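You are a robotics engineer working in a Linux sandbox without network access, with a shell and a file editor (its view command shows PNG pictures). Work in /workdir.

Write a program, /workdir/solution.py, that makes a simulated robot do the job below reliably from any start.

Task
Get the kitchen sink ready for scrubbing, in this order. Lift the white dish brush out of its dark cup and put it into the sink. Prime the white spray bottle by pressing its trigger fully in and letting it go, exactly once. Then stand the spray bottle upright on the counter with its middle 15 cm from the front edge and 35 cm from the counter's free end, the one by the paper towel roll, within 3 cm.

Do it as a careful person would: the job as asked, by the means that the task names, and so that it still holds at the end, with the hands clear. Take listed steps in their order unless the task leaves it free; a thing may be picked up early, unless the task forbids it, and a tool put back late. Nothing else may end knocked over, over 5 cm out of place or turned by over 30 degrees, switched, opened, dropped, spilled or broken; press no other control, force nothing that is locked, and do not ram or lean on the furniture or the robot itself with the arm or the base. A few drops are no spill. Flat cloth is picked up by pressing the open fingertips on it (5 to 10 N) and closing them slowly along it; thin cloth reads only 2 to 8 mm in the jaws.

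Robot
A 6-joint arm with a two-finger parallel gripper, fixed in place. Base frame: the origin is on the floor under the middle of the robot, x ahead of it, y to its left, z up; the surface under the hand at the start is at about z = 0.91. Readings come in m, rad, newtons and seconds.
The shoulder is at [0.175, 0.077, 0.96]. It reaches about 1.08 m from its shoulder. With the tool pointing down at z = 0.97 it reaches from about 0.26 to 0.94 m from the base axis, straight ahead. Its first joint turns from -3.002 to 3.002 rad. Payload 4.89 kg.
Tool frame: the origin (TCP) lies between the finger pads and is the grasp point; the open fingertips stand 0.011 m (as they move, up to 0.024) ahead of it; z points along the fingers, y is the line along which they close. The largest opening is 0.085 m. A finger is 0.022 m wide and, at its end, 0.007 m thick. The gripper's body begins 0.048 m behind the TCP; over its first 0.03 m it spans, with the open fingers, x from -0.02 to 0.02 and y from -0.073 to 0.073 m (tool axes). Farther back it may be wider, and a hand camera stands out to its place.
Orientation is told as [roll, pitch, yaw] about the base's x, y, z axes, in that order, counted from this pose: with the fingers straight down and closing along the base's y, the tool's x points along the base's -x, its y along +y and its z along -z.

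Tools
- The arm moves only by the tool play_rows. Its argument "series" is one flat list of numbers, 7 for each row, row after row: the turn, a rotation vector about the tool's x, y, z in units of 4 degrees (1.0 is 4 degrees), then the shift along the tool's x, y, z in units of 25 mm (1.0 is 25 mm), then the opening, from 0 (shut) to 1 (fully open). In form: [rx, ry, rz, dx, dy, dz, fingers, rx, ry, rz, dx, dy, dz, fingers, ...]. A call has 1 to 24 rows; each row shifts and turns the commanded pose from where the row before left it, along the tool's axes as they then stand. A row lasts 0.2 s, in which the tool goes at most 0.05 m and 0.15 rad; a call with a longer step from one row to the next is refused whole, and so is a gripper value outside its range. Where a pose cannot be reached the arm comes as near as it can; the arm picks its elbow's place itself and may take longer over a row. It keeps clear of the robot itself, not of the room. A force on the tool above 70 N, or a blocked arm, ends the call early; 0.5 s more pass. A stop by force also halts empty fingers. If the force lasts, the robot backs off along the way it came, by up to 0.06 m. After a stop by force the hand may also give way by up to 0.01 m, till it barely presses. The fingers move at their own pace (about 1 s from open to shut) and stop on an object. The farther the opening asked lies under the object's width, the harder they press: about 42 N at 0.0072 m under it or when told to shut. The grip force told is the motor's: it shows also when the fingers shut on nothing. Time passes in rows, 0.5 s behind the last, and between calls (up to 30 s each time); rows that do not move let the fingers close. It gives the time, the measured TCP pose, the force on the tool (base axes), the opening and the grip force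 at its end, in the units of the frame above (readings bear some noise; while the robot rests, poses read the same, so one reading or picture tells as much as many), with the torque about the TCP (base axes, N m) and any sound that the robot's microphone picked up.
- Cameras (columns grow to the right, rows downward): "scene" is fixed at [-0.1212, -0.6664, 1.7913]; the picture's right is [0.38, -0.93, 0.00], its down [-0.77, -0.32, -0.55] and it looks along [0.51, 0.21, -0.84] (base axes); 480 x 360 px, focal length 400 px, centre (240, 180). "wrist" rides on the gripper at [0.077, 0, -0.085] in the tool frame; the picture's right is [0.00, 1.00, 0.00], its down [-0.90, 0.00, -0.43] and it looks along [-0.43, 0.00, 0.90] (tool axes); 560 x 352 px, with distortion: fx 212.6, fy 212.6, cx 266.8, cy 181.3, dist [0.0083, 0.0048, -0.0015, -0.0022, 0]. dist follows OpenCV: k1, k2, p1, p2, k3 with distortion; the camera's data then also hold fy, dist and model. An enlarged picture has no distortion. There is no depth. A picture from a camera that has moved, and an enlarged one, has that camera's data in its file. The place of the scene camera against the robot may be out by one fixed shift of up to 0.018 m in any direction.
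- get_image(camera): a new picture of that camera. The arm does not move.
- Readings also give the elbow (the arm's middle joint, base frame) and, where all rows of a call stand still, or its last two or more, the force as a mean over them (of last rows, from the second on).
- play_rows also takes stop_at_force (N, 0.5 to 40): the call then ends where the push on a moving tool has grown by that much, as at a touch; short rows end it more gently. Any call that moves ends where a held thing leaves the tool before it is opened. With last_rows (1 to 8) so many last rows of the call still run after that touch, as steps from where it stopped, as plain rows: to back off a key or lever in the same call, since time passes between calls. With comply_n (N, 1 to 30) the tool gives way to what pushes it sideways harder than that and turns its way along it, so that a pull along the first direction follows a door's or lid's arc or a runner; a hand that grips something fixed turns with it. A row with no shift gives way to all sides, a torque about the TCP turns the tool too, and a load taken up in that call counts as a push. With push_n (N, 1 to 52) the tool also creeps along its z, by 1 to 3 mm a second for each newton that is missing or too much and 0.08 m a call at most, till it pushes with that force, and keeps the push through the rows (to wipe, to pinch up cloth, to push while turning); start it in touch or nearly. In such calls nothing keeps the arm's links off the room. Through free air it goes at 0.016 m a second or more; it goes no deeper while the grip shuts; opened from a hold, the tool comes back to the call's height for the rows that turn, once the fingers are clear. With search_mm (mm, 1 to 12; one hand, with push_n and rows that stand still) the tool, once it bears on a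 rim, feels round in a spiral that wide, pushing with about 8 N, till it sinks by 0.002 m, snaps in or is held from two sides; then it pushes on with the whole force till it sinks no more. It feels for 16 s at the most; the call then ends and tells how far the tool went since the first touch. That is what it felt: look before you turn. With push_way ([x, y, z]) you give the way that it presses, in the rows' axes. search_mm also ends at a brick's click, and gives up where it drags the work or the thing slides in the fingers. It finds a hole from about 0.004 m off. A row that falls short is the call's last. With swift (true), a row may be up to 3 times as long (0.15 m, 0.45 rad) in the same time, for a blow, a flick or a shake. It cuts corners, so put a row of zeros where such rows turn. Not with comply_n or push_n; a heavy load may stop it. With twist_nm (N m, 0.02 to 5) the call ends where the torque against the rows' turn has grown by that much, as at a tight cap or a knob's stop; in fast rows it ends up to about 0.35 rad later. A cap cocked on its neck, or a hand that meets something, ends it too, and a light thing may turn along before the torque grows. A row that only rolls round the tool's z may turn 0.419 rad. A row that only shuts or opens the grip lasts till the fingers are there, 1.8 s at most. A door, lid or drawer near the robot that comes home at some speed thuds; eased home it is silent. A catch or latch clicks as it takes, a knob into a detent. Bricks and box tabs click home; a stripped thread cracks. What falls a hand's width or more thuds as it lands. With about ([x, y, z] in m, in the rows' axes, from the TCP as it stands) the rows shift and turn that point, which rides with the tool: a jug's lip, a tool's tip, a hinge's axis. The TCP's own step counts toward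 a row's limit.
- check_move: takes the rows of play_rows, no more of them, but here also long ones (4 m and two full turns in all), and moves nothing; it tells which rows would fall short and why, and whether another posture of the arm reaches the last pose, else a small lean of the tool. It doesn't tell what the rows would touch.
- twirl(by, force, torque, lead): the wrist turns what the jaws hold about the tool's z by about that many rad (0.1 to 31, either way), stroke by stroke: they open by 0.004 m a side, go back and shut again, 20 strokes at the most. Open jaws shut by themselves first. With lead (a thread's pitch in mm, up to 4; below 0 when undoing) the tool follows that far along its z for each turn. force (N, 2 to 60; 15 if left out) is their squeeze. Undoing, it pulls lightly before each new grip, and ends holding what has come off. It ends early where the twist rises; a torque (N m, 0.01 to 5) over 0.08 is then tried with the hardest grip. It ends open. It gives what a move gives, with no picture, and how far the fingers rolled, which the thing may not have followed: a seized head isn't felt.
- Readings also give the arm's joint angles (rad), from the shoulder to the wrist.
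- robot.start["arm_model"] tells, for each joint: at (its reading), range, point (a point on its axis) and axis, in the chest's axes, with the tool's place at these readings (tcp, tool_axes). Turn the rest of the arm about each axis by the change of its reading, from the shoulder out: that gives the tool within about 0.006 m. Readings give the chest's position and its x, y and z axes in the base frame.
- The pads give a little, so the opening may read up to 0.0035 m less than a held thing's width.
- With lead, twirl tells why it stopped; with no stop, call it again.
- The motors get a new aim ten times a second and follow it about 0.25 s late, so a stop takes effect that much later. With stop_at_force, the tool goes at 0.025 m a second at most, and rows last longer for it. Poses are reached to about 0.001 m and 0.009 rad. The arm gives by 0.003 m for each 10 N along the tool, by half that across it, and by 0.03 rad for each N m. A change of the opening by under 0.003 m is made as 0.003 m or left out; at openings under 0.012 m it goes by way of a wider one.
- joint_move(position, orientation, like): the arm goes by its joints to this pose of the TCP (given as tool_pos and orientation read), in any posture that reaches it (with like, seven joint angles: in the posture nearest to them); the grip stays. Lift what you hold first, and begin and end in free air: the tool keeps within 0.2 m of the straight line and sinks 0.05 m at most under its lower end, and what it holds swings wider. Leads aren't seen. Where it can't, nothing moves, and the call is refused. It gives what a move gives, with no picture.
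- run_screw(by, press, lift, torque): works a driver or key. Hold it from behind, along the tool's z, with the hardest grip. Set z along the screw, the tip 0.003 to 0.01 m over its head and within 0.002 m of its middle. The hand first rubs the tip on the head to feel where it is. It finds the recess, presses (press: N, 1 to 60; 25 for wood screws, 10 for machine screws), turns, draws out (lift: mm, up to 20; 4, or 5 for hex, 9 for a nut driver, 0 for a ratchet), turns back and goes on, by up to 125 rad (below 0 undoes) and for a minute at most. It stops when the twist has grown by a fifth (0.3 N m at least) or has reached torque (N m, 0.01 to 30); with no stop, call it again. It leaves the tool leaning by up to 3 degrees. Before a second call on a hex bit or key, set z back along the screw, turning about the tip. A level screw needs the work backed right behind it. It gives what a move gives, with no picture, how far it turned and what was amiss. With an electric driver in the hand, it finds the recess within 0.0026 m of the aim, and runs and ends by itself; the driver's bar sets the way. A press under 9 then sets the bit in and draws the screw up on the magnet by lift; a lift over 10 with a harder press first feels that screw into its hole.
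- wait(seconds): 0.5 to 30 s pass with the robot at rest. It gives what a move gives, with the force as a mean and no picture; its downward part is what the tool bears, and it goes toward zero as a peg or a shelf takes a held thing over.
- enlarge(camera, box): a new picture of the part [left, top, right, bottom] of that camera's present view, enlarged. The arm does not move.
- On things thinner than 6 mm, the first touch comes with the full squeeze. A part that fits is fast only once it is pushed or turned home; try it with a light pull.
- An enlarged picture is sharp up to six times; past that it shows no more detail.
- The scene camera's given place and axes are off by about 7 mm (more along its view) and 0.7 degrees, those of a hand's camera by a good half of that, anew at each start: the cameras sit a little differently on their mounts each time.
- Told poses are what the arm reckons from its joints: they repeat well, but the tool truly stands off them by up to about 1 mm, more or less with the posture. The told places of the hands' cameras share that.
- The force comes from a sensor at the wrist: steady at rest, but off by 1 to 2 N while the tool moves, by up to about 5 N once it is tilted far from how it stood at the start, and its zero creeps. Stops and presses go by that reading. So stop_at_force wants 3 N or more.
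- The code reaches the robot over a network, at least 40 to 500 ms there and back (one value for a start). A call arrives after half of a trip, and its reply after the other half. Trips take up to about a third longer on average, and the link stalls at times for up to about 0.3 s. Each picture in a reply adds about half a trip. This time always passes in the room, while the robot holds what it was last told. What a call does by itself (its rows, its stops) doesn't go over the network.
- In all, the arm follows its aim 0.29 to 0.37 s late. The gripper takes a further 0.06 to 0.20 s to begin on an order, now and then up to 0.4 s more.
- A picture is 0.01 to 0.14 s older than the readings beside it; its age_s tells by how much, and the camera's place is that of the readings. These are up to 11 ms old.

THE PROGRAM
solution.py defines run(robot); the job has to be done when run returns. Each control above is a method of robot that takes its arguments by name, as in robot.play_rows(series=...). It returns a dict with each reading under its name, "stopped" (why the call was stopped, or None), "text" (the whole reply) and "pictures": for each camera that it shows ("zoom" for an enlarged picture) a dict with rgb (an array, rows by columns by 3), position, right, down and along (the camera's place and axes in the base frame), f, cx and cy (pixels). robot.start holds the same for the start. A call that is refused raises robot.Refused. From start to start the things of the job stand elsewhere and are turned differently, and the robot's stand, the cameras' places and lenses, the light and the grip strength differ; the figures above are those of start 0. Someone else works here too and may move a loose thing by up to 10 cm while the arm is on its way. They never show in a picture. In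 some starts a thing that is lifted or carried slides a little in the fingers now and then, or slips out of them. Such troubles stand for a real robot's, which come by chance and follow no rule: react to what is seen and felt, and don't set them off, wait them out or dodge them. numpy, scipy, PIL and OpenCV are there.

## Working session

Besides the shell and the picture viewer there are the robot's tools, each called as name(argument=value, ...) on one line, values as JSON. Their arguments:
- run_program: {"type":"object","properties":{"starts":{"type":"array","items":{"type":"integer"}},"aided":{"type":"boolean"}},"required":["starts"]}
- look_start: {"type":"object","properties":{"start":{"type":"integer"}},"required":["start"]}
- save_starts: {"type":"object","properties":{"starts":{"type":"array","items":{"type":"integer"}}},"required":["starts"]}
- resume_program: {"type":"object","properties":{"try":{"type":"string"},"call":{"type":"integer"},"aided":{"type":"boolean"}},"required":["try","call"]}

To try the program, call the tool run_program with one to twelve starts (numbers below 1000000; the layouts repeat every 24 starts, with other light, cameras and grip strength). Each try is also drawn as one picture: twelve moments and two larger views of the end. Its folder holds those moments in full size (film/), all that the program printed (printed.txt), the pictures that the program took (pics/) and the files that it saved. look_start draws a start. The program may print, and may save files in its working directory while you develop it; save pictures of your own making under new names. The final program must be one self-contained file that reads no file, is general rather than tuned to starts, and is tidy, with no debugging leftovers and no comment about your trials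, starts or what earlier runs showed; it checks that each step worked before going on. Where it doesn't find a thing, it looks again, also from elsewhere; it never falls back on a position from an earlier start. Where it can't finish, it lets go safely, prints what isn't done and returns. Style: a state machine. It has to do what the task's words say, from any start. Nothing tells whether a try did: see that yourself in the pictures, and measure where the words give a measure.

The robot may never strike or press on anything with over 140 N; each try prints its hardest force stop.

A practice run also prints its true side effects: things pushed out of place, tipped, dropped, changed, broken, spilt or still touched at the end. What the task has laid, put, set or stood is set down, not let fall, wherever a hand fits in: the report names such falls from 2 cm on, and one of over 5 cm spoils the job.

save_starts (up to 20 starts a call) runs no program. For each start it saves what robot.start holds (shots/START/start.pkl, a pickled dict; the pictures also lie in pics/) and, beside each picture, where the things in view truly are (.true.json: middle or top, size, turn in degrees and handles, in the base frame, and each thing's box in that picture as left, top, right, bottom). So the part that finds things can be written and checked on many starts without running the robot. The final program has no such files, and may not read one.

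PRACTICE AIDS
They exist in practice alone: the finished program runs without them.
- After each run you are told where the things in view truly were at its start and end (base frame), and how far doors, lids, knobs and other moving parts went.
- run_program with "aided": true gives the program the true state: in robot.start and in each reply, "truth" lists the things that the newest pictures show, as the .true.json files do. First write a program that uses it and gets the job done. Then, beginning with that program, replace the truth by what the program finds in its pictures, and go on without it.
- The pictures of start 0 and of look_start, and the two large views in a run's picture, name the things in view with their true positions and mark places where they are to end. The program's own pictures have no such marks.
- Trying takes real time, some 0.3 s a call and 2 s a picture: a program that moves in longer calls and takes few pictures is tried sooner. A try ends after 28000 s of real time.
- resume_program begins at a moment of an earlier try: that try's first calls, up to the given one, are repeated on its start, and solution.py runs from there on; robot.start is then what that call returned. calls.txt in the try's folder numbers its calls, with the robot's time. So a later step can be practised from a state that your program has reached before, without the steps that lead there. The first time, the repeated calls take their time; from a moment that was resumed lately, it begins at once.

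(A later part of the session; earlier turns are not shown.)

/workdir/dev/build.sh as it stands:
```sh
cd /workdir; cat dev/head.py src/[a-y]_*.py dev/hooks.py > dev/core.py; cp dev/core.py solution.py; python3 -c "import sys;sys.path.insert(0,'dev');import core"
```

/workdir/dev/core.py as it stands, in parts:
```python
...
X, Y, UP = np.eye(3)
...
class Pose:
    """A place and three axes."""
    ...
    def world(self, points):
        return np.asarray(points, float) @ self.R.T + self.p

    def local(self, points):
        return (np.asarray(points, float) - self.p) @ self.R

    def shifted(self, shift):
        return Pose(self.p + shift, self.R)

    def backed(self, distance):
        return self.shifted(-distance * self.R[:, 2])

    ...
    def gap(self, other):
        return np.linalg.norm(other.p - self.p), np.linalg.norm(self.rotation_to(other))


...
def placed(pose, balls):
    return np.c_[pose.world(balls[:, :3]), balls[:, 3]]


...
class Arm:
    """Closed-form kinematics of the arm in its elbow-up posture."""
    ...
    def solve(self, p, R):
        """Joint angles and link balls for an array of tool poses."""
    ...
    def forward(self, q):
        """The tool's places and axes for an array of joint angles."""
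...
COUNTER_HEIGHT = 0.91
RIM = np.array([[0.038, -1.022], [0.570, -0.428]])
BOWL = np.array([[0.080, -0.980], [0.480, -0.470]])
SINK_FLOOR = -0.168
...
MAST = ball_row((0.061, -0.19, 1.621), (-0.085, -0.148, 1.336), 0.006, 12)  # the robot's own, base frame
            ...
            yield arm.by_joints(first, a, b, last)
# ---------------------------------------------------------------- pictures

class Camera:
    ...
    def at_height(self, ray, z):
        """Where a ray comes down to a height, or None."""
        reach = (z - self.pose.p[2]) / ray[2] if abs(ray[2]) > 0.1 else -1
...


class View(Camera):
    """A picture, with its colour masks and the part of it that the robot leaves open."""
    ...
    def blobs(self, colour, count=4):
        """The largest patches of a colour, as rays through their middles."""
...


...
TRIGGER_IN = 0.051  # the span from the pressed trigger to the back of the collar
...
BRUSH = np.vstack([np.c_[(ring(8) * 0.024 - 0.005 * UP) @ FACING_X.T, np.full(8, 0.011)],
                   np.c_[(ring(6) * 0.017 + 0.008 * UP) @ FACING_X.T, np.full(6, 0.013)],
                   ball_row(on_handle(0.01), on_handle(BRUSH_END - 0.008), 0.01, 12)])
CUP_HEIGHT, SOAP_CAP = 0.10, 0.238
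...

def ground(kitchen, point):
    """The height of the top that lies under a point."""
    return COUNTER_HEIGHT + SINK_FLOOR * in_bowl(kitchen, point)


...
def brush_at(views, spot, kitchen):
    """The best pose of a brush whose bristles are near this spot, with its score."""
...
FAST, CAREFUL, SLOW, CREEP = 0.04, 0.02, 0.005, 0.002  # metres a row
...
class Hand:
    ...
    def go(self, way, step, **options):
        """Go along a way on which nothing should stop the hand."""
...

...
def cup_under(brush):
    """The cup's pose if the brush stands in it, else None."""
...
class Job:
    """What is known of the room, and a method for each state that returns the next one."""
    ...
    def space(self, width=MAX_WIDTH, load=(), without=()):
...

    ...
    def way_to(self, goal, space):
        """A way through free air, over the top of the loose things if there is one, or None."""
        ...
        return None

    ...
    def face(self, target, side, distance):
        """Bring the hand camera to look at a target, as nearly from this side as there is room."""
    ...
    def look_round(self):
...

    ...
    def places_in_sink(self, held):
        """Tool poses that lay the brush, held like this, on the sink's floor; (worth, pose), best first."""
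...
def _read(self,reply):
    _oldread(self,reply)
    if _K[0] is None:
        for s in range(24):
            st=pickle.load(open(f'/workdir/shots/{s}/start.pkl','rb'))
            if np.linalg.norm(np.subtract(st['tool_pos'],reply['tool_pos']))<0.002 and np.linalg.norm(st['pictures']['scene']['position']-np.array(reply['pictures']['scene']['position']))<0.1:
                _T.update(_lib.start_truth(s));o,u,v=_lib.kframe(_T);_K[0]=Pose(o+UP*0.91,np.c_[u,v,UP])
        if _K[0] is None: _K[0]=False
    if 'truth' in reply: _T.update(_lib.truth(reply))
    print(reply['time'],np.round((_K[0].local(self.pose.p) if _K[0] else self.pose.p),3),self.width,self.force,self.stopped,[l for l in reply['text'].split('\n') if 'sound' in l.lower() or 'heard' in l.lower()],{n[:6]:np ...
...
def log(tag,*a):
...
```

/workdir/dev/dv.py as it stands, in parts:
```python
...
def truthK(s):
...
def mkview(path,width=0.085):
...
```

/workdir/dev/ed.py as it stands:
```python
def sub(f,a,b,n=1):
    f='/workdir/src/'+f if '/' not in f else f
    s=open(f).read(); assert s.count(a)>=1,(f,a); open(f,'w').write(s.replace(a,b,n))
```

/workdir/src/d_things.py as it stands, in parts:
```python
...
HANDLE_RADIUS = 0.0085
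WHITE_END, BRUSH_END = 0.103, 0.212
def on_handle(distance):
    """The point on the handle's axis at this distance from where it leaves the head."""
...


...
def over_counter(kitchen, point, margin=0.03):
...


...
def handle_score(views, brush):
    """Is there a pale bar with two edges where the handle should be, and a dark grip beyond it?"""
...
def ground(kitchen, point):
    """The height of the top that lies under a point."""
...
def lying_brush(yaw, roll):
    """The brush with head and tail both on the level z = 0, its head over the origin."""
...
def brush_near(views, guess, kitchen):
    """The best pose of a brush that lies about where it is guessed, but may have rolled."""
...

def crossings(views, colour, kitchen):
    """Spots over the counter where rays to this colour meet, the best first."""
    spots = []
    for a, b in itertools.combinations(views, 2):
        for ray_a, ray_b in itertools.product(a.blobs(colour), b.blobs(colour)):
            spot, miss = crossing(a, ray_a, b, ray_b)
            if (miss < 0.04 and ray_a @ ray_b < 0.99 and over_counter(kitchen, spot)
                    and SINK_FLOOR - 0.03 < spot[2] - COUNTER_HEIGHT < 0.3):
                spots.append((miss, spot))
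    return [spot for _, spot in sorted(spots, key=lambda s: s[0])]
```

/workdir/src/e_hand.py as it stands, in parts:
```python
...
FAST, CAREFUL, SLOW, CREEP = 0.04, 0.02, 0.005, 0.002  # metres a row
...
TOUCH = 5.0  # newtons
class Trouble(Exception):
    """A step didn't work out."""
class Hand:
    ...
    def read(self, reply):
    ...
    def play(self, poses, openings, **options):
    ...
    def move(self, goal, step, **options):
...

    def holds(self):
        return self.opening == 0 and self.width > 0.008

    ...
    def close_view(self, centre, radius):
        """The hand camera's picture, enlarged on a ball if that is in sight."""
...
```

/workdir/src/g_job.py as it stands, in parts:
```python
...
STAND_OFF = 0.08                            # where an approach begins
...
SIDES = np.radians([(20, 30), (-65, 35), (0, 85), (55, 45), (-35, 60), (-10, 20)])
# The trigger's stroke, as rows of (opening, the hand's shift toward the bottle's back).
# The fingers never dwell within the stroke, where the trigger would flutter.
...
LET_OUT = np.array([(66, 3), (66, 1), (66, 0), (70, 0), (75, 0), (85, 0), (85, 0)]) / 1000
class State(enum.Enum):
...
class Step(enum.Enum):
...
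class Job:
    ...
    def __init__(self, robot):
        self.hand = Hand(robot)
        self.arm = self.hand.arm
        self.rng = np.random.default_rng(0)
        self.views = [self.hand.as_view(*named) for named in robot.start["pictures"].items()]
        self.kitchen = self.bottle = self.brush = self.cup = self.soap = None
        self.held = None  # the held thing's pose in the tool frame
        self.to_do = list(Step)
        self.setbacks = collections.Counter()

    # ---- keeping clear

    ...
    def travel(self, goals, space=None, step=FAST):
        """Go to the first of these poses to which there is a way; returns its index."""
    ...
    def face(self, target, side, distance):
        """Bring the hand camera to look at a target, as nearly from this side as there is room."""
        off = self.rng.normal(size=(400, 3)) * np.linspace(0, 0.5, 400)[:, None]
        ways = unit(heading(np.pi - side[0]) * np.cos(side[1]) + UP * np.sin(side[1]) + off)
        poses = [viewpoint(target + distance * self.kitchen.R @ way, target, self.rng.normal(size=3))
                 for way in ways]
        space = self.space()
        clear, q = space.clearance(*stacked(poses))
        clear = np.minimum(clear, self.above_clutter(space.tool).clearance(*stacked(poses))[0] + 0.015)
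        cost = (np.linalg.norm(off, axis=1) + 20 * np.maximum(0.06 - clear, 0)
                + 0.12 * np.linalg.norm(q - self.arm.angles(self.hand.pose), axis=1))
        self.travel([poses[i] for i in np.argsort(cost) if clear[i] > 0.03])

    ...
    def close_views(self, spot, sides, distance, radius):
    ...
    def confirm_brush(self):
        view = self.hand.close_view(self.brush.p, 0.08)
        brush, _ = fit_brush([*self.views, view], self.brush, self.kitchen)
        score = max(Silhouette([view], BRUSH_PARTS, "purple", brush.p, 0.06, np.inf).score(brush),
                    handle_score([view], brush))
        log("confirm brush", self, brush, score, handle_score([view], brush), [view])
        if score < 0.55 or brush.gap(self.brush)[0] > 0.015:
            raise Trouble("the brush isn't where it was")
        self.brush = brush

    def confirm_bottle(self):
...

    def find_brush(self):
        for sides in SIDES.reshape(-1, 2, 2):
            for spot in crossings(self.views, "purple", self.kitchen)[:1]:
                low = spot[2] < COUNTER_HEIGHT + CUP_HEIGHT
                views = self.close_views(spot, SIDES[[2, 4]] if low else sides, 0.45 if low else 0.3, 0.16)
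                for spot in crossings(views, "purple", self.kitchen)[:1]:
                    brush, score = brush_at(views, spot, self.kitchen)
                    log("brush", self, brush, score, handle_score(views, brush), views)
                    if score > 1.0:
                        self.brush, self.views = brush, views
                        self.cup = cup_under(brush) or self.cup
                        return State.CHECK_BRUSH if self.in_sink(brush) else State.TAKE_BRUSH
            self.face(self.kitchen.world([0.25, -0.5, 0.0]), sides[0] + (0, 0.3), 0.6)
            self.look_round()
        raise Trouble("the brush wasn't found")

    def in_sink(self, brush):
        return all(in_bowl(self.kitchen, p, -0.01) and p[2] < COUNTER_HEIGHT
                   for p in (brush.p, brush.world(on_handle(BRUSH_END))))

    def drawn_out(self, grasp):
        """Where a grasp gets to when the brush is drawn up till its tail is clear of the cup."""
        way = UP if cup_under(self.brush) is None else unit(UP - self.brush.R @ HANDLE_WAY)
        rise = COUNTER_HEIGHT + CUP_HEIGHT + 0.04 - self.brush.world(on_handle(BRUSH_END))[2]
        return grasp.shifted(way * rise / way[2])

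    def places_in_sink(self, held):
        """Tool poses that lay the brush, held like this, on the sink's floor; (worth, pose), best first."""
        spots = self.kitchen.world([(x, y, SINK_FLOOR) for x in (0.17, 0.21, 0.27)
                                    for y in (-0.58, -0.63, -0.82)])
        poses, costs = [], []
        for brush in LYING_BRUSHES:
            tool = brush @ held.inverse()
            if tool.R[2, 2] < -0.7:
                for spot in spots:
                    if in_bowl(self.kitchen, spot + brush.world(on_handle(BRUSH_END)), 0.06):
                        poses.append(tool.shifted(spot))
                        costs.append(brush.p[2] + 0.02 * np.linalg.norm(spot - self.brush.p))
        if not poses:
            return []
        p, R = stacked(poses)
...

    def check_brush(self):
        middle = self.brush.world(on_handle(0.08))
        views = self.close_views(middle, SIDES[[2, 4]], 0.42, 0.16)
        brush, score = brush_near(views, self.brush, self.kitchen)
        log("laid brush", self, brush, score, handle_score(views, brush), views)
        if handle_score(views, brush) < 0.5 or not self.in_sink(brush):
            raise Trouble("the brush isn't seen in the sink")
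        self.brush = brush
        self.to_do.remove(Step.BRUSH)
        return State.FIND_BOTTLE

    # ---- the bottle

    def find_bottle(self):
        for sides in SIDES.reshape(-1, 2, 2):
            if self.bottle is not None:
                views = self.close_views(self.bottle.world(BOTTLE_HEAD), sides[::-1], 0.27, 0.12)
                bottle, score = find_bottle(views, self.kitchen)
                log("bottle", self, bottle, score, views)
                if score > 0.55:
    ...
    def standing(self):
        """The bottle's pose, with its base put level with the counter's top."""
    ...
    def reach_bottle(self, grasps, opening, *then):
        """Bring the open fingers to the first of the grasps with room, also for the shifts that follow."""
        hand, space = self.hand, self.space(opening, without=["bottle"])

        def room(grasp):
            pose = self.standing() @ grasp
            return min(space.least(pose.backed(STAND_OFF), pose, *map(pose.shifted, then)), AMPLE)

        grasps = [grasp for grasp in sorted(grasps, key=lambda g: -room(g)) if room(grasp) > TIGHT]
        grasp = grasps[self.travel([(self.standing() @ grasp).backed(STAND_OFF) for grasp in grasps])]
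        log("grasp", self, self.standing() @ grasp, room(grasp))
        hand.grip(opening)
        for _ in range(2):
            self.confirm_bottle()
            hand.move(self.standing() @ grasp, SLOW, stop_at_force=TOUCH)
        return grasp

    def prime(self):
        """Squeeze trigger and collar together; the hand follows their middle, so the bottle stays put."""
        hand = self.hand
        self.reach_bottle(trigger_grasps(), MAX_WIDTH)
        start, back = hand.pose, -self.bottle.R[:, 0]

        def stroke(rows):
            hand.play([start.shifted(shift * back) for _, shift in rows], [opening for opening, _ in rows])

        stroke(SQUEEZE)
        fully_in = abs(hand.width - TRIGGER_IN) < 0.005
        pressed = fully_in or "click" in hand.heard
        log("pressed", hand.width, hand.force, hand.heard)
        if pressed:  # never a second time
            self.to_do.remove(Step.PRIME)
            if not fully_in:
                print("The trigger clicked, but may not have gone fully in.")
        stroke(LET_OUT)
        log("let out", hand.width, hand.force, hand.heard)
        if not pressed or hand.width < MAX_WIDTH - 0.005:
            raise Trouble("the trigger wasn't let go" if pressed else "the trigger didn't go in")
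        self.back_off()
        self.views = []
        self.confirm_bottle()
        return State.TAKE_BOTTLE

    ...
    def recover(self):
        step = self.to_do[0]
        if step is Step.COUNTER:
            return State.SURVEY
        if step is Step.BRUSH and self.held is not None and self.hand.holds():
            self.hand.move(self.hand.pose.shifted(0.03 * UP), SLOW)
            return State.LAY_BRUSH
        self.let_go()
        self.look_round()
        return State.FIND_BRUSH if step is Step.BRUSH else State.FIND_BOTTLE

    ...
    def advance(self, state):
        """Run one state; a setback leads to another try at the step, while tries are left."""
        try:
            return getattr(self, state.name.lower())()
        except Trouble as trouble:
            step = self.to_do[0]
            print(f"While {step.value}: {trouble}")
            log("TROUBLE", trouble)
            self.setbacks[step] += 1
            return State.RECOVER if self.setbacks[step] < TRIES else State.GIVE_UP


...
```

resume_program(try="runs/030_start16", call=72)

```text
start 16: the program ran to its end; ended at 148 s after 4 calls; force stops 0; side effects: none; picture: runs/031_start16/film.png
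truly, at the start (base frame, m): dish brush middle [0.394, -0.613, 1.044], turned -146.0 degrees; kitchen sink middle [0.131, -0.831, 0.826], turned -45.0 degrees; spray bottle trigger middle [0.38, -0.342, 1.135], turned to -0.0 degrees (shut 0.0, open 20.0); spray bottle middle [0.406, -0.316, 1.045], turned 45.0 degrees; kitchen counter top [0.396, -0.382, 0.91], turned -45.0 degrees
truly, at the end (base frame, m): dish brush middle [0.225, -0.728, 0.771], turned -120.0 degrees; kitchen sink middle [0.131, -0.831, 0.826], turned -45.0 degrees; spray bottle trigger middle [0.362, -0.364, 1.135], turned to -0.0 degrees (shut 0.0, open 20.0); spray bottle middle [0.389, -0.339, 1.045], turned 44.0 degrees; kitchen counter top [0.396, -0.382, 0.91], turned -45.0 degrees; cinnamon jar middle [0.544, -0.677, 1.25], turned -145.0 degrees; turmeric jar middle [0.591, -0.63, 1.25], turned -156.0 degrees; thyme jar middle [0.498, -0.723, 1.25], turned -103.0 degrees; oregano jar middle [0.638, -0.583, 1.25], turned -166.0 degrees; dish soap bottle middle [0.543, -0.572, 1.035], turned -75.0 degrees; chili jar middle [0.451, -0.77, 1.25], turned -148.0 degrees; paper towel roll middle [0.629, -0.457, 1.058], turned -45.0 degrees; cumin jar middle [0.684, -0.537, 1.25], turned -133.0 degrees; brush cup middle [0.434, -0.635, 0.96], turned -45.0 degrees; ginger jar middle [0.404, -0.817, 1.25], turned -168.0 degrees; paprika jar middle [0.731, -0.49, 1.25], turned -97.0 degrees
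truly, parts that move: spray bottle trigger turns from 0 (shut) to 20 (open) degrees: -0 at the start, -0 to 20 on the way, -0 at the end; faucet spout turns from -35 (shut) to 35 (open) degrees: 0 at the start, 0 to 0 on the way, 0 at the end; faucet lever turns from 0 (shut) to 30 (open) degrees: -0 at the start, -0 to -0 on the way, -0 at the end; left sink door turns from 0 (shut) to 90 (open) degrees: 0 at the start, 0 to 0 on the way, 0 at the end
[-1.52  0.15  1.06  0.75  1.25 -1.31] [-1.52, 0.147, 0.0, 1.061, 0.745, 1.253, -1.306]
would fall short: row 8, 10, 11, 12, 13, 14, 15, 16, 18, 19, 20, 21, 22, 23, 24 (row 8: the arm would meet the robot's body; short by 0.004 m and 0.035 rad; another posture of the arm reaches the last pose)
1 [-1.52  0.15  1.06  0.75  1.25 -1.31]
8 [-1.57 -0.2   1.46  1.09  1.13 -0.97]
10 [-1.58 -0.25  1.51  1.13  1.12 -0.91]
12 [-1.58 -0.34  1.61  1.23  1.1  -0.8 ]
24 [-1.35 -0.75  2.    1.81  1.32  0.07]
would fall short: row 10, 11, 12, 13, 14, 15, 16, 17, 18, 19, 20, 21, 22, 23, 24 (row 10: the arm would meet the robot's body; short by 0.007 m and 0.052 rad; another posture of the arm reaches the last pose)
1 [-1.52  0.13  1.08  0.77  1.25 -1.28]
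8 [-1.47 -0.15  1.37  1.09  1.27 -0.86]
10 [-1.45 -0.22  1.45  1.19  1.28 -0.74]
12 [-1.44 -0.3   1.53  1.28  1.29 -0.62]
24 [-1.35 -0.75  2.    1.81  1.32  0.07]
would fall short: row 8, 9, 10, 11, 12, 14, 15, 16, 17, 18, 19, 20, 21, 22, 23, 24 (row 8: the arm would meet the robot's body; short by 0.004 m and 0.035 rad; another posture of the arm reaches the last pose)
1 [-1.52  0.15  1.06  0.75  1.25 -1.31]
8 [-1.59 -0.19  1.46  1.06  1.11 -1.  ]
10 [-1.61 -0.29  1.55  1.15  1.08 -0.9 ]
12 [-1.62 -0.38  1.65  1.24  1.06 -0.79]
24 [-1.47 -0.82  2.04  1.79  1.21  0.03]
would fall short: row 8, 9, 10, 11, 12, 13, 14, 15, 16, 17, 18, 19, 20, 21, 22, 23, 24 (row 8: the arm would meet the robot's body; short by 0.004 m and 0.035 rad; another posture of the arm reaches the last pose)
1 [-1.52  0.12  1.08  0.77  1.25 -1.28]
8 [-1.5  -0.18  1.39  1.09  1.24 -0.86]
10 [-1.5  -0.24  1.45  1.16  1.24 -0.77]
12 [-1.5  -0.33  1.54  1.26  1.23 -0.65]
24 [-1.47 -0.82  2.04  1.79  1.21  0.03]
```

```bash
cd /workdir && cat > /tmp/m.py <<'EOF'
import sys;sys.path.insert(0,'/workdir/dev')
from dv import *
st=pickle.load(open('/workdir/shots/16/start.pkl','rb'));arm=Arm(st)
print(arm.foot,arm.shoulder_out,arm.forearm_out)
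for q in ([-1.52,.15,1.06,.75,1.25,-1.3],[-1.57,-.2,1.46,1.09,1.13,-.97],[-1.47,-.15,1.37,1.09,1.27,-.86],[-1.45,-.22,1.45,1.19,1.28,-.74],[-1.5,-.18,1.39,1.09,1.24,-.86],[-1.35,-.75,2,1.81,1.32,.07],[-.99,-.7,2,1.89,1.68,.05]):
    p,R=arm.forward(np.array([q]));_,c,r=arm.solve(p,R)
    print(q,np.round(c[0,-1],3),[np.round((cdist(c[0],M[:,:3]).min(1)-r-0.006).min(),3) for M in(MAST,MAST*[1,-1,1,1])])
EOF
python3 /tmp/m.py
```

```text
[ 6.0e-02 -1.0e-04  9.6e-01] 0.137987423017674 0.007036710961299237
[-1.52, 0.15, 1.06, 0.75, 1.25, -1.3] [ 0.201 -0.057  1.38 ] [np.float64(0.052), np.float64(0.185)]
[-1.57, -0.2, 1.46, 1.09, 1.13, -0.97] [0.198 0.084 1.377] [np.float64(0.029), np.float64(0.072)]
[-1.47, -0.15, 1.37, 1.09, 1.27, -0.86] [0.191 0.077 1.38 ] [np.float64(0.039), np.float64(0.078)]
[-1.45, -0.22, 1.45, 1.19, 1.28, -0.74] [0.186 0.109 1.375] [np.float64(0.042), np.float64(0.059)]
[-1.5, -0.18, 1.39, 1.09, 1.24, -0.86] [0.192 0.086 1.378] [np.float64(0.033), np.float64(0.072)]
[-1.35, -0.75, 2, 1.81, 1.32, 0.07] [0.131 0.313 1.271] [np.float64(0.08), np.float64(0.062)]
[-0.99, -0.7, 2, 1.89, 1.68, 0.05] [0.025 0.305 1.285] [np.float64(0.108), np.float64(0.004)]
```

View /workdir/runs/031_start16/film.png

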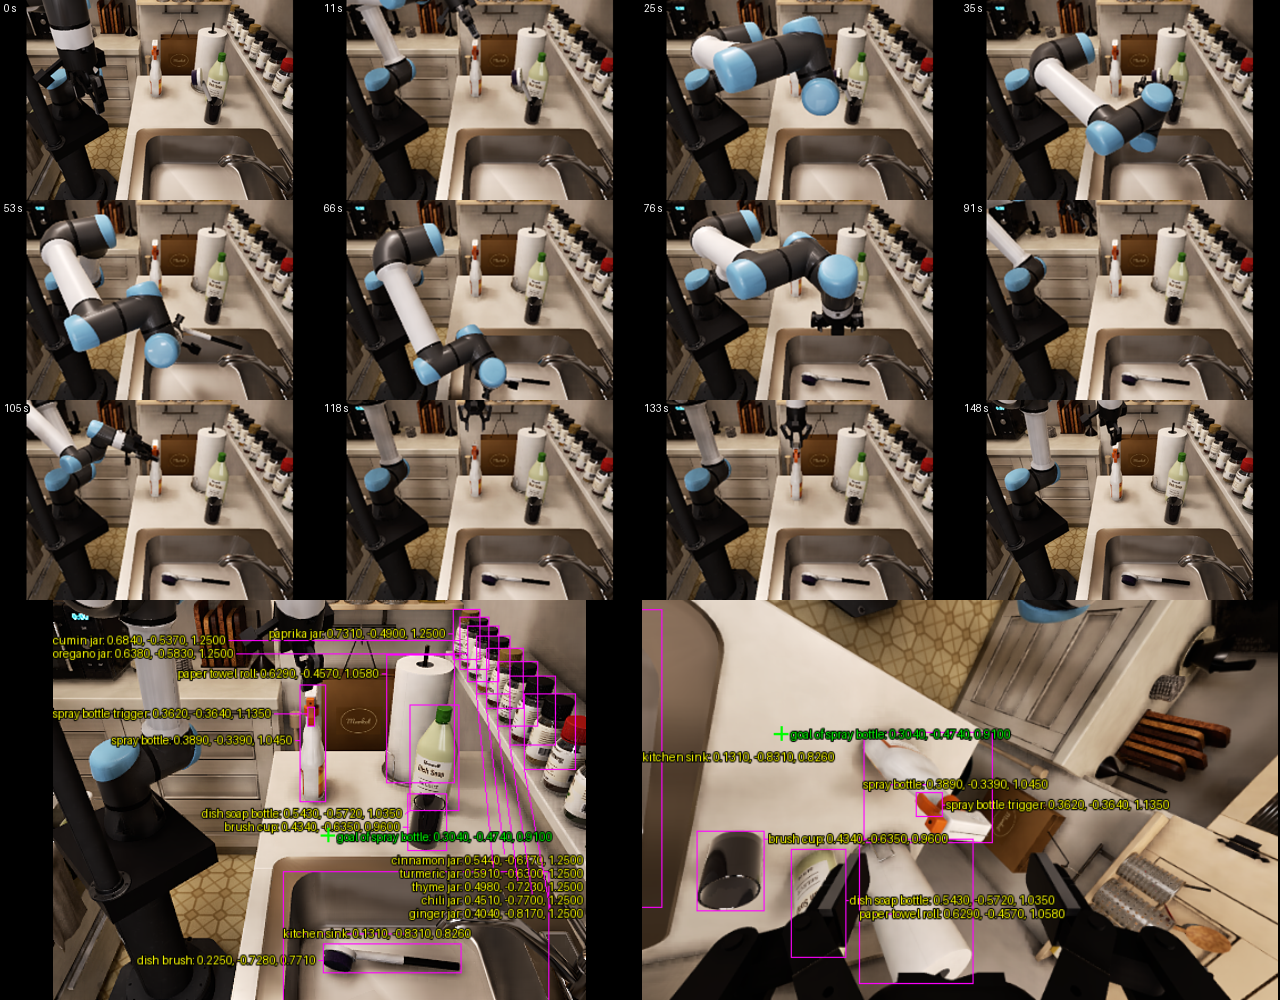

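```bash
cd /workdir && for d in runs/02[12]_start* runs/030_start*; do echo $d $(grep -h -A3 '^place' $d/log.txt | sed -e 's/x\[.*\]z\[.*\]//' | grep -v STATE | tr '\n' ' '); done | cut -c6-170
cat > /tmp/e2.py <<'EOF'
import sys; sys.path.insert(0,'dev')
from ed import sub
sub('src/d_things.py','''def crossings(views, colour, kitchen):''','''def find_lying_brush(views, kitchen):
    """A guess at the pose of a brush that lies on the counter or in the sink, by its dark grip."""
    grip, guesses = on_handle((WHITE_END + BRUSH_END) / 2), []
    brushes = [lying_brush(yaw, np.pi / 2) for yaw in np.radians(np.arange(0, 360, 6))]
    for view, level in itertools.product(views, (COUNTER_HEIGHT, COUNTER_HEIGHT + SINK_FLOOR)):
        for ray in view.blobs("black", 10):
            spot = view.at_height(ray, level + HANDLE_RADIUS)
            if spot is not None and over_counter(kitchen, spot) and ground(kitchen, spot) == level:
                guesses += [brush.shifted(spot - brush.world(grip)) for brush in brushes]
    return max(guesses, key=lambda guess: handle_score(views, guess), default=None)


def crossings(views, colour, kitchen):''')
EOF
python3 /tmp/e2.py; sh dev/build.sh; cat dev/dv.py; cat > /tmp/t1.py <<'EOF'
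import sys,glob;sys.path.insert(0,'/workdir/dev')
from dv import *
for d in sorted(glob.glob('/workdir/runs/030_start*')+glob.glob('/workdir/runs/022_start*')):
    s=int(d.split('start')[1]);K,T=truthK(s);vs=[]
    for f in sorted(glob.glob(d+'/v*.pkl')):
        tag,raw,tr,pose=pickle.load(open(f,'rb'))
        if tag=='laid brush': vs.append(View(*raw));P=Pose(*pose)
    t=time.time();g=find_lying_brush(vs,K)
    if g is None: print(s,None);continue
    b,sc=brush_near(vs,g,K)
    print(s,np.round(handle_score(vs,g),2),np.round(g.gap(P),3),np.round(b.gap(P),3),round(sc,2),round(handle_score(vs,b),2),round(time.time()-t,1))
EOF
python3 /tmp/t1.py
```

```text
021_start13 place [0.17,-0.586,-0.13] touched 0.008 [-0.9, 1.4, 2.8] 0.032 laid brush [0.168,-0.582,-0.127] 1.881 0.951
021_start2 place [0.268,-0.63,-0.132] touched 0.012 [0.4, 1.4, 1.0] 0.033 laid brush [0.284,-0.627,-0.126] 1.794 0.962
021_start20 place [0.274,-0.628,-0.131] touched 0.008 [-0.8, 1.0, 1.2] 0.032 laid brush [0.277,-0.634,-0.127] 1.859 0.930
021_start8 place [0.168,-0.583,-0.132] touched 0.010 [-1.1, -0.4, 0.5] 0.032 laid brush [0.17,-0.57,-0.12] 1.821 0.930
022_start10 place [0.265,-0.633,-0.132] touched 0.020 [-0.2, -1.5, -0.7] 0.032 laid brush [0.283,-0.624,-0.141] 1.817 0.938
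022_start11 place [0.269,-0.628,-0.131] touched 0.010 [-2.0, 1.1, -0.4] 0.032 laid brush [0.273,-0.636,-0.127] 1.857 0.970
022_start12 place [0.267,-0.625,-0.131] touched 0.006 [2.4, 0.1, 2.8] 0.032 laid brush [0.267,-0.63,-0.13] 1.887 0.959
022_start14 place [0.269,-0.629,-0.128] touched 0.010 [1.1, 0.3, 1.1] 0.032 laid brush [0.271,-0.63,-0.145] 1.445 0.986
022_start4 place [0.262,-0.638,-0.132] touched 0.015 [-0.9, -1.7, 1.0] 0.032 laid brush [0.277,-0.628,-0.138] 1.897 0.945
022_start5 place [0.267,-0.635,-0.132] touched 0.013 [-0.5, -2.8, 0.0] 0.032 laid brush [0.278,-0.633,-0.124] 1.893 0.980
022_start6 place [0.265,-0.632,-0.132] touched 0.010 [0.0, 1.1, 2.2] 0.032 laid brush [0.281,-0.633,-0.132] 1.878 0.934
022_start7 place [0.261,-0.631,-0.132] touched 0.014 [-0.5, 0.4, 2.1] 0.032 laid brush [0.277,-0.619,-0.147] 1.845 0.946
030_start15 place [0.173,-0.592,-0.132] touched 0.011 [0.7, 0.7, 1.9] 0.032 laid brush [0.168,-0.576,-0.14] 1.782 0.916
030_start16 place [0.171,-0.59,-0.132] touched 0.010 [0.1, 0.8, 0.1] 0.032 laid brush [0.172,-0.577,-0.131] 1.845 0.936
030_start18 place [0.264,-0.63,-0.132] touched 0.013 [2.2, -3.2, -1.9] 0.032 laid brush [0.283,-0.625,-0.126] 1.844 0.980
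030_start19 place [0.263,-0.634,-0.132] touched 0.011 [-1.1, -1.2, 2.7] 0.032 laid brush [0.274,-0.631,-0.128] 1.872 0.948
030_start21 place [0.272,-0.627,-0.128] touched 0.011 [0.0, 0.0, 0.5] 0.032 laid brush [0.275,-0.626,-0.126] 1.771 0.970
030_start22 place [0.268,-0.632,-0.132] touched 0.011 [1.0, -0.3, 1.3] 0.032 laid brush [0.284,-0.628,-0.128] 1.822 0.946
030_start23 place [0.267,-0.636,-0.132] touched 0.012 [0.0, -0.7, -0.2] 0.032 laid brush [0.282,-0.632,-0.123] 1.859 0.974
import sys; sys.path.insert(0,'/workdir/dev')
from core import *
import lib
def truthK(s):
    T=lib.start_truth(s);o,u,v=lib.kframe(T);return Pose(o+UP*0.91,np.c_[u,v,UP]),T
def mkview(path,width=0.085):
    c=lib.loadpic(path);C=Pose(c['position'],np.column_stack([c[k] for k in('right','down','along')]))
    T=Pose(CAMERA_AT,np.column_stack([[0,1,0],[-0.903,0,-0.43],CAMERA_ALONG]))
    balls=placed(C@T.inverse(),hand_balls(width)) if 'scene' not in path and c['position'][2]<1.495 else []
    v=View(c,balls);v.rgb=c['rgb'];return v
def draw(v,pose,parts,extra=None,mask=None,hid=True):
    im=v.rgb.copy()
    if mask: im[cv2.morphologyEx(v.masks[mask].astype(np.uint8),cv2.MORPH_GRADIENT,np.ones((2,2)))>0]=(255,255,0)
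    if hid: im[cv2.morphologyEx(v.open,cv2.MORPH_GRADIENT,np.ones((2,2)))>0]=(0,100,255)
    if pose is not None:
        for P,l in parts: cv2.polylines(im,[cv2.convexHull(np.rint(v.project(pose.world(P))).astype(np.int32))],True,(0,255,0) if l==2 else (0,160,160))
    return im
HP=[(np.vstack([on_handle(a)+ring(12)@axes(HANDLE_WAY,np.array([1.,0,0])).T*HANDLE_RADIUS for a in ab]),0) for ab in((0,WHITE_END),(WHITE_END,BRUSH_END))]
def sheet(ims,cols=3,out='dev/m.png',scale=1):
    h=max(i.shape[0] for i in ims);w=max(i.shape[1] for i in ims);M=np.zeros((h*((len(ims)+cols-1)//cols),w*cols,3),np.uint8)
    for k,i in enumerate(ims): M[k//cols*h:k//cols*h+i.shape[0],k%cols*w:k%cols*w+i.shape[1]]=i
    if scale!=1: M=cv2.resize(M,None,fx=scale,fy=scale,interpolation=cv2.INTER_AREA)
    cv2.imwrite(out,M[...,::-1])
def desc(K,P):
    L=K.inverse()@P;return f"p={np.round(L.p,4)} x={np.round(L.R[:,0],3)} z={np.round(L.R[:,2],3)}"
10 0.96 [0.006 0.365] [0.005 0.028] 1.88 0.96 2.1
11 0.97 [0.016 0.419] [0.001 0.183] 1.86 0.95 2.0
12 0.96 [0.016 0.354] [0.001 0.012] 1.89 0.96 2.2
14 0.99 [0.01  0.273] [0.005 0.678] 1.84 0.98 2.0
4 0.94 [0.008 0.388] [0.002 0.118] 1.83 0.96 1.8
5 0.93 [0.019 0.43 ] [0.003 0.081] 1.91 0.97 1.8
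6 0.96 [0.014 0.346] [0.002 0.088] 1.83 0.95 2.0
7 0.94 [0.012 0.315] [0.003 0.026] 1.82 0.95 1.9
15 0.95 [0.01  0.398] [0.001 0.125] 1.8 0.93 2.1
16 0.92 [0.017 0.319] [0.003 0.091] 1.8 0.95 1.8
18 0.96 [0.019 0.484] [0.005 0.071] 1.82 0.98 1.7
19 0.92 [0.022 0.359] [0.001 0.046] 1.82 0.9 1.8
21 0.88 [0.023 2.704] [0.    0.047] 1.76 0.95 2.1
22 0.94 [0.017 0.408] [0.001 0.044] 1.82 0.96 2.0
23 0.87 [0.024 0.396] [0.004 0.025] 1.85 0.97 2.0
```

```bash
cd /workdir && cat > /tmp/e3.py <<'EOF'
import sys; sys.path.insert(0,'dev')
from ed import sub
G='src/g_job.py'
s=open(G).read()
a=s.index('    def find_brush(self):');b=s.index('    def in_sink(self, brush):')
s=s[:a]+'''    def find_brush(self):
        for sides in SIDES.reshape(-1, 2, 2):
            if self.found_by_bristles(sides) or self.found_by_grip(sides):
                self.cup = cup_under(self.brush) or self.cup
                if not self.in_sink(self.brush):
                    return State.TAKE_BRUSH
                self.to_do.remove(Step.BRUSH)
                return State.FIND_BOTTLE
        raise Trouble("the brush wasn't found")

    def found_by_bristles(self, sides):
        for spot in crossings(self.views, "purple", self.kitchen)[:1]:
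            low = spot[2] < COUNTER_HEIGHT + CUP_HEIGHT
            views = self.close_views(spot, FROM_ABOVE if low else sides, 0.45 if low else 0.3, 0.16)
            for spot in crossings(views, "purple", self.kitchen)[:1]:
                brush, score = brush_at(views, spot, self.kitchen)
                log("brush", self, brush, score, handle_score(views, brush), views)
                if score > 1.0:
                    self.brush, self.views = brush, views
                    return True
        return False

    def found_by_grip(self, sides):
        """Look over the whole counter and sink for the brush lying there, perhaps on its bristles."""
        steep = np.c_[sides[:, 0], np.maximum(sides[:, 1], 1.0)]
        views = self.close_views(self.kitchen.world([0.25, -0.5, 0.0]), steep, 0.58, 0.45)
        self.views = [self.hand.view("scene"), *views]
        guess = find_lying_brush(views, self.kitchen)
        log("wide brush", self, guess, guess and handle_score(views, guess), views)
        return guess is not None and handle_score(views, guess) > 0.6 and self.found_lying(guess)

    def found_lying(self, guess):
        views = self.close_views(guess.world(on_handle(0.08)), FROM_ABOVE, 0.42, 0.16)
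        brush, score = brush_near(views, guess, self.kitchen)
        log("laid brush", self, brush, score, handle_score(views, brush), views)
        if handle_score(views, brush) < 0.7:
            return False
        self.brush, self.views = brush, views
        return True

'''+s[b:]
a=s.index('    def check_brush(self):');b=s.index('    # ---- the bottle')
s=s[:a]+'''    def check_brush(self):
        if not self.found_lying(self.brush) or not self.in_sink(self.brush):
            raise Trouble("the brush isn't seen in the sink")
        self.to_do.remove(Step.BRUSH)
        return State.FIND_BOTTLE

'''+s[b:]
open(G,'w').write(s)
sub(G,'''# The trigger's stroke''','''FROM_ABOVE = SIDES[[2, 4]]
# The trigger's stroke''')
sub(G,'''        view = self.hand.close_view(self.brush.p, 0.08)
''','''        upright = cup_under(self.brush) is not None
        view = (self.hand.close_view(self.brush.p, 0.08) if upright
                else self.hand.close_view(self.brush.world(on_handle(0.07)), 0.14))
''')
sub(G,'''        self.travel([poses[i] for i in np.argsort(cost) if clear[i] > 0.03])''','''        self.travel([poses[i] for i in np.argsort(cost) if clear[i] > 0.03][::4])''')
sub(G,'''        for _ in range(2):
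            self.confirm_bottle()
            hand.move(self.standing() @ grasp, SLOW, stop_at_force=TOUCH)
''','''        for left in (STAND_OFF / 2, 0, 0):
            self.confirm_bottle()
            hand.move((self.standing() @ grasp).backed(left), SLOW, stop_at_force=TOUCH)
''')
sub(G,'''        if step is Step.BRUSH and self.held is not None and self.hand.holds():
''','''        self.hand.rest()
        if self.failed_in is State.LAY_BRUSH and self.hand.holds():
''')
sub(G,'''        self.setbacks = collections.Counter()
''','''        self.setbacks = collections.Counter()
        self.failed_in = None
''')
sub(G,'''            self.setbacks[step] += 1
''','''            self.setbacks[step] += 1
            self.failed_in = state
''')
sub(G,'''        fully_in = abs(hand.width - TRIGGER_IN) < 0.005
        pressed = fully_in or "click" in hand.heard
        log("pressed", hand.width, hand.force, hand.heard)
        if pressed:  # never a second time
            self.to_do.remove(Step.PRIME)
            if not fully_in:
                print("The trigger clicked, but may not have gone fully in.")
        stroke(LET_OUT)
        log("let out", hand.width, hand.force, hand.heard)
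''','''        fully_in, clicks = abs(hand.width - TRIGGER_IN) < 0.005, hand.heard.count("click")
        pressed = fully_in or clicks > 0
        log("pressed", hand.width, hand.force, hand.heard)
        if pressed:  # never a second time
            self.to_do.remove(Step.PRIME)
        stroke(LET_OUT)
        clicks += hand.heard.count("click")
        log("let out", hand.width, hand.force, hand.heard)
        if pressed and (clicks != 1 or not fully_in):
            print(f"The priming is in doubt: {clicks} clicks, the trigger {'' if fully_in else 'not '}fully in.")
''')
sub('src/e_hand.py','''    def holds(self):''','''    def rest(self):
        """Stand still for a second, so that the readings settle."""
        self.play([self.pose] * 4, [self.opening] * 4)

    def holds(self):''')
EOF
python3 /tmp/e3.py; sh dev/build.sh; cat > /tmp/t2.py <<'EOF'
import sys,glob;sys.path.insert(0,'/workdir/dev')
from dv import *
out=[]
for d in sorted(glob.glob('/workdir/runs/030_start*')+glob.glob('/workdir/runs/022_start*')):
    s=int(d.split('start')[1]);K,T=truthK(s)
    vs=[mkview(f[:-4]) for f in sorted(glob.glob(d+'/pics/*_wrist.png'))[1:3]]
    g=find_lying_brush(vs,K)
    out.append((s,None if g is None else (round(handle_score(vs,g),2),np.round(K.local(g.p),2).tolist())))
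print(out)
EOF
python3 /tmp/t2.py
```

```text
[(10, (np.float64(0.71), [0.49, -1.03, 0.03])), (11, (np.float64(0.57), [0.43, -1.03, 0.03])), (12, (np.float64(0.61), [0.48, -0.55, 0.03])), (14, (np.float64(0.55), [0.44, -1.02, 0.03])), (4, (np.float64(0.58), [0.43, -0.83, 0.03])), (5, (np.float64(0.63), [0.58, -0.34, 0.03])), (6, (np.float64(0.81), [0.5, -0.57, 0.03])), (7, (np.float64(0.57), [0.49, -1.02, 0.03])), (15, (np.float64(0.71), [0.43, -0.57, 0.03])), (16, (np.float64(0.74), [0.56, -1.01, 0.03])), (18, (np.float64(0.8), [0.51, -0.86, 0.03])), (19, (np.float64(0.65), [0.22, -0.45, 0.03])), (21, (np.float64(0.89), [0.51, -1.03, 0.03])), (22, (np.float64(0.67), [0.51, -0.55, 0.03])), (23, (np.float64(0.78), [0.52, -0.59, 0.03]))]
```

```bash
cd /workdir && cat > /tmp/e4.py <<'EOF'
import sys; sys.path.insert(0,'dev')
from ed import sub
G='src/g_job.py'
sub(G,'''        for sides in SIDES.reshape(-1, 2, 2):
            if self.found_by_bristles(sides) or self.found_by_grip(sides):
''','''        searches = self.found_by_bristles, self.found_by_grip
        for search, sides in itertools.product(searches, SIDES.reshape(-1, 2, 2)):
            if search(sides):
''')
sub(G,'''                    self.brush, self.views = brush, views
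                    return True
        return False
''','''                    self.brush, self.views = brush, views
                    return True
        self.face(self.kitchen.world([0.25, -0.5, 0.0]), sides[0] + (0, 0.3), 0.6)
        self.look_round()
        return False
''')
sub(G,'''        self.views = [self.hand.view("scene"), *views]
        guess''','''        guess''')
sub('src/d_things.py','''            if spot is not None and over_counter(kitchen, spot) and ground(kitchen, spot) == level:
                guesses += [brush.shifted(spot - brush.world(grip)) for brush in brushes]
    return max(guesses, key=lambda guess: handle_score(views, guess), default=None)
''','''            if spot is not None and ground(kitchen, spot) == level and on_free_top(kitchen, spot):
                guesses += [brush.shifted(spot - brush.world(grip)) for brush in brushes]
    guesses = [guess for guess in guesses if on_free_top(kitchen, guess.p)]
    return max(guesses, key=lambda guess: handle_score(views, guess), default=None)
''')
sub('src/d_things.py','''def ground(kitchen, point):''','''def on_free_top(kitchen, point):
    """Is a point over the bowl or the counter, short of the tap and the dish rack?"""
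    x, y, _ = kitchen.local(point)
    return 0 < x < (0.6 if y > RIM[1, 1] else BOWL[1, 0] - 0.02) and BOWL[0, 1] + 0.02 < y < 0


def ground(kitchen, point):''')
EOF
python3 /tmp/e4.py; sh dev/build.sh; python3 /tmp/t2.py | sed 's/np.float64//g'
cat > dev/inject.py <<'EOF'

# ======== fault injection (development only)
_lay=Job.lay_brush;_done=[False]
def _lay2(self):
    if not _done[0]:
        _done[0]=True;hand=self.hand
        s=[s for s in range(24) if np.linalg.norm(np.subtract(pickle.load(open(f'/workdir/shots/{s}/start.pkl','rb'))['pictures']['scene']['position'],hand.robot.start['pictures']['scene']['position']))<1e-4][0]
        frac=FRACS[s]
        places = [pose for _, pose in self.places_in_sink(self.held)[::3]]
        carrying = self.space(hand.width, [placed(self.held, BRUSH)], without=["brush"])
        way=next(w for w in (self.way_to(p.shifted(0.08*UP),carrying) for p in places) if w is not None)
        if frac<0:
            hand.move(hand.pose.shifted(self.kitchen.R@[frac,0.04,0]),SLOW)
        else:
            n=max(2,int(len(way[0])*frac));hand.go((way[0][:n],way[1][:n]),CAREFUL)
        hand.grip(0.045,0.045,0.045,0,0);log('DROPPED',self,hand.pose,hand.heard)
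        raise Trouble('the held thing left the tool')
    return _lay(self)
Job.lay_brush=_lay2
EOF
(cat dev/core.py; echo 'FRACS={1:0.02,3:0.2,5:0.45,9:-0.1,11:-0.15}'; cat dev/inject.py) > solution.py
```

```text
[(10, ((0.53), [0.41, -0.09, 0.03])), (11, ((0.56), [0.25, -0.45, 0.03])), (12, ((0.4), [0.36, -0.57, -0.14])), (14, ((0.48), [0.44, -0.14, 0.03])), (4, ((0.4), [0.34, -0.56, -0.14])), (5, ((0.63), [0.58, -0.34, 0.03])), (6, ((0.48), [0.37, -0.32, 0.03])), (7, ((0.41), [0.34, -0.56, -0.14])), (15, ((0.42), [0.1, -0.72, -0.14])), (16, ((0.41), [0.1, -0.73, -0.14])), (18, ((0.59), [0.27, -0.47, 0.03])), (19, ((0.65), [0.22, -0.45, 0.03])), (21, ((0.45), [0.1, -0.72, -0.14])), (22, ((0.39), [0.1, -0.74, -0.14])), (23, ((0.41), [0.1, -0.75, -0.14]))]
```

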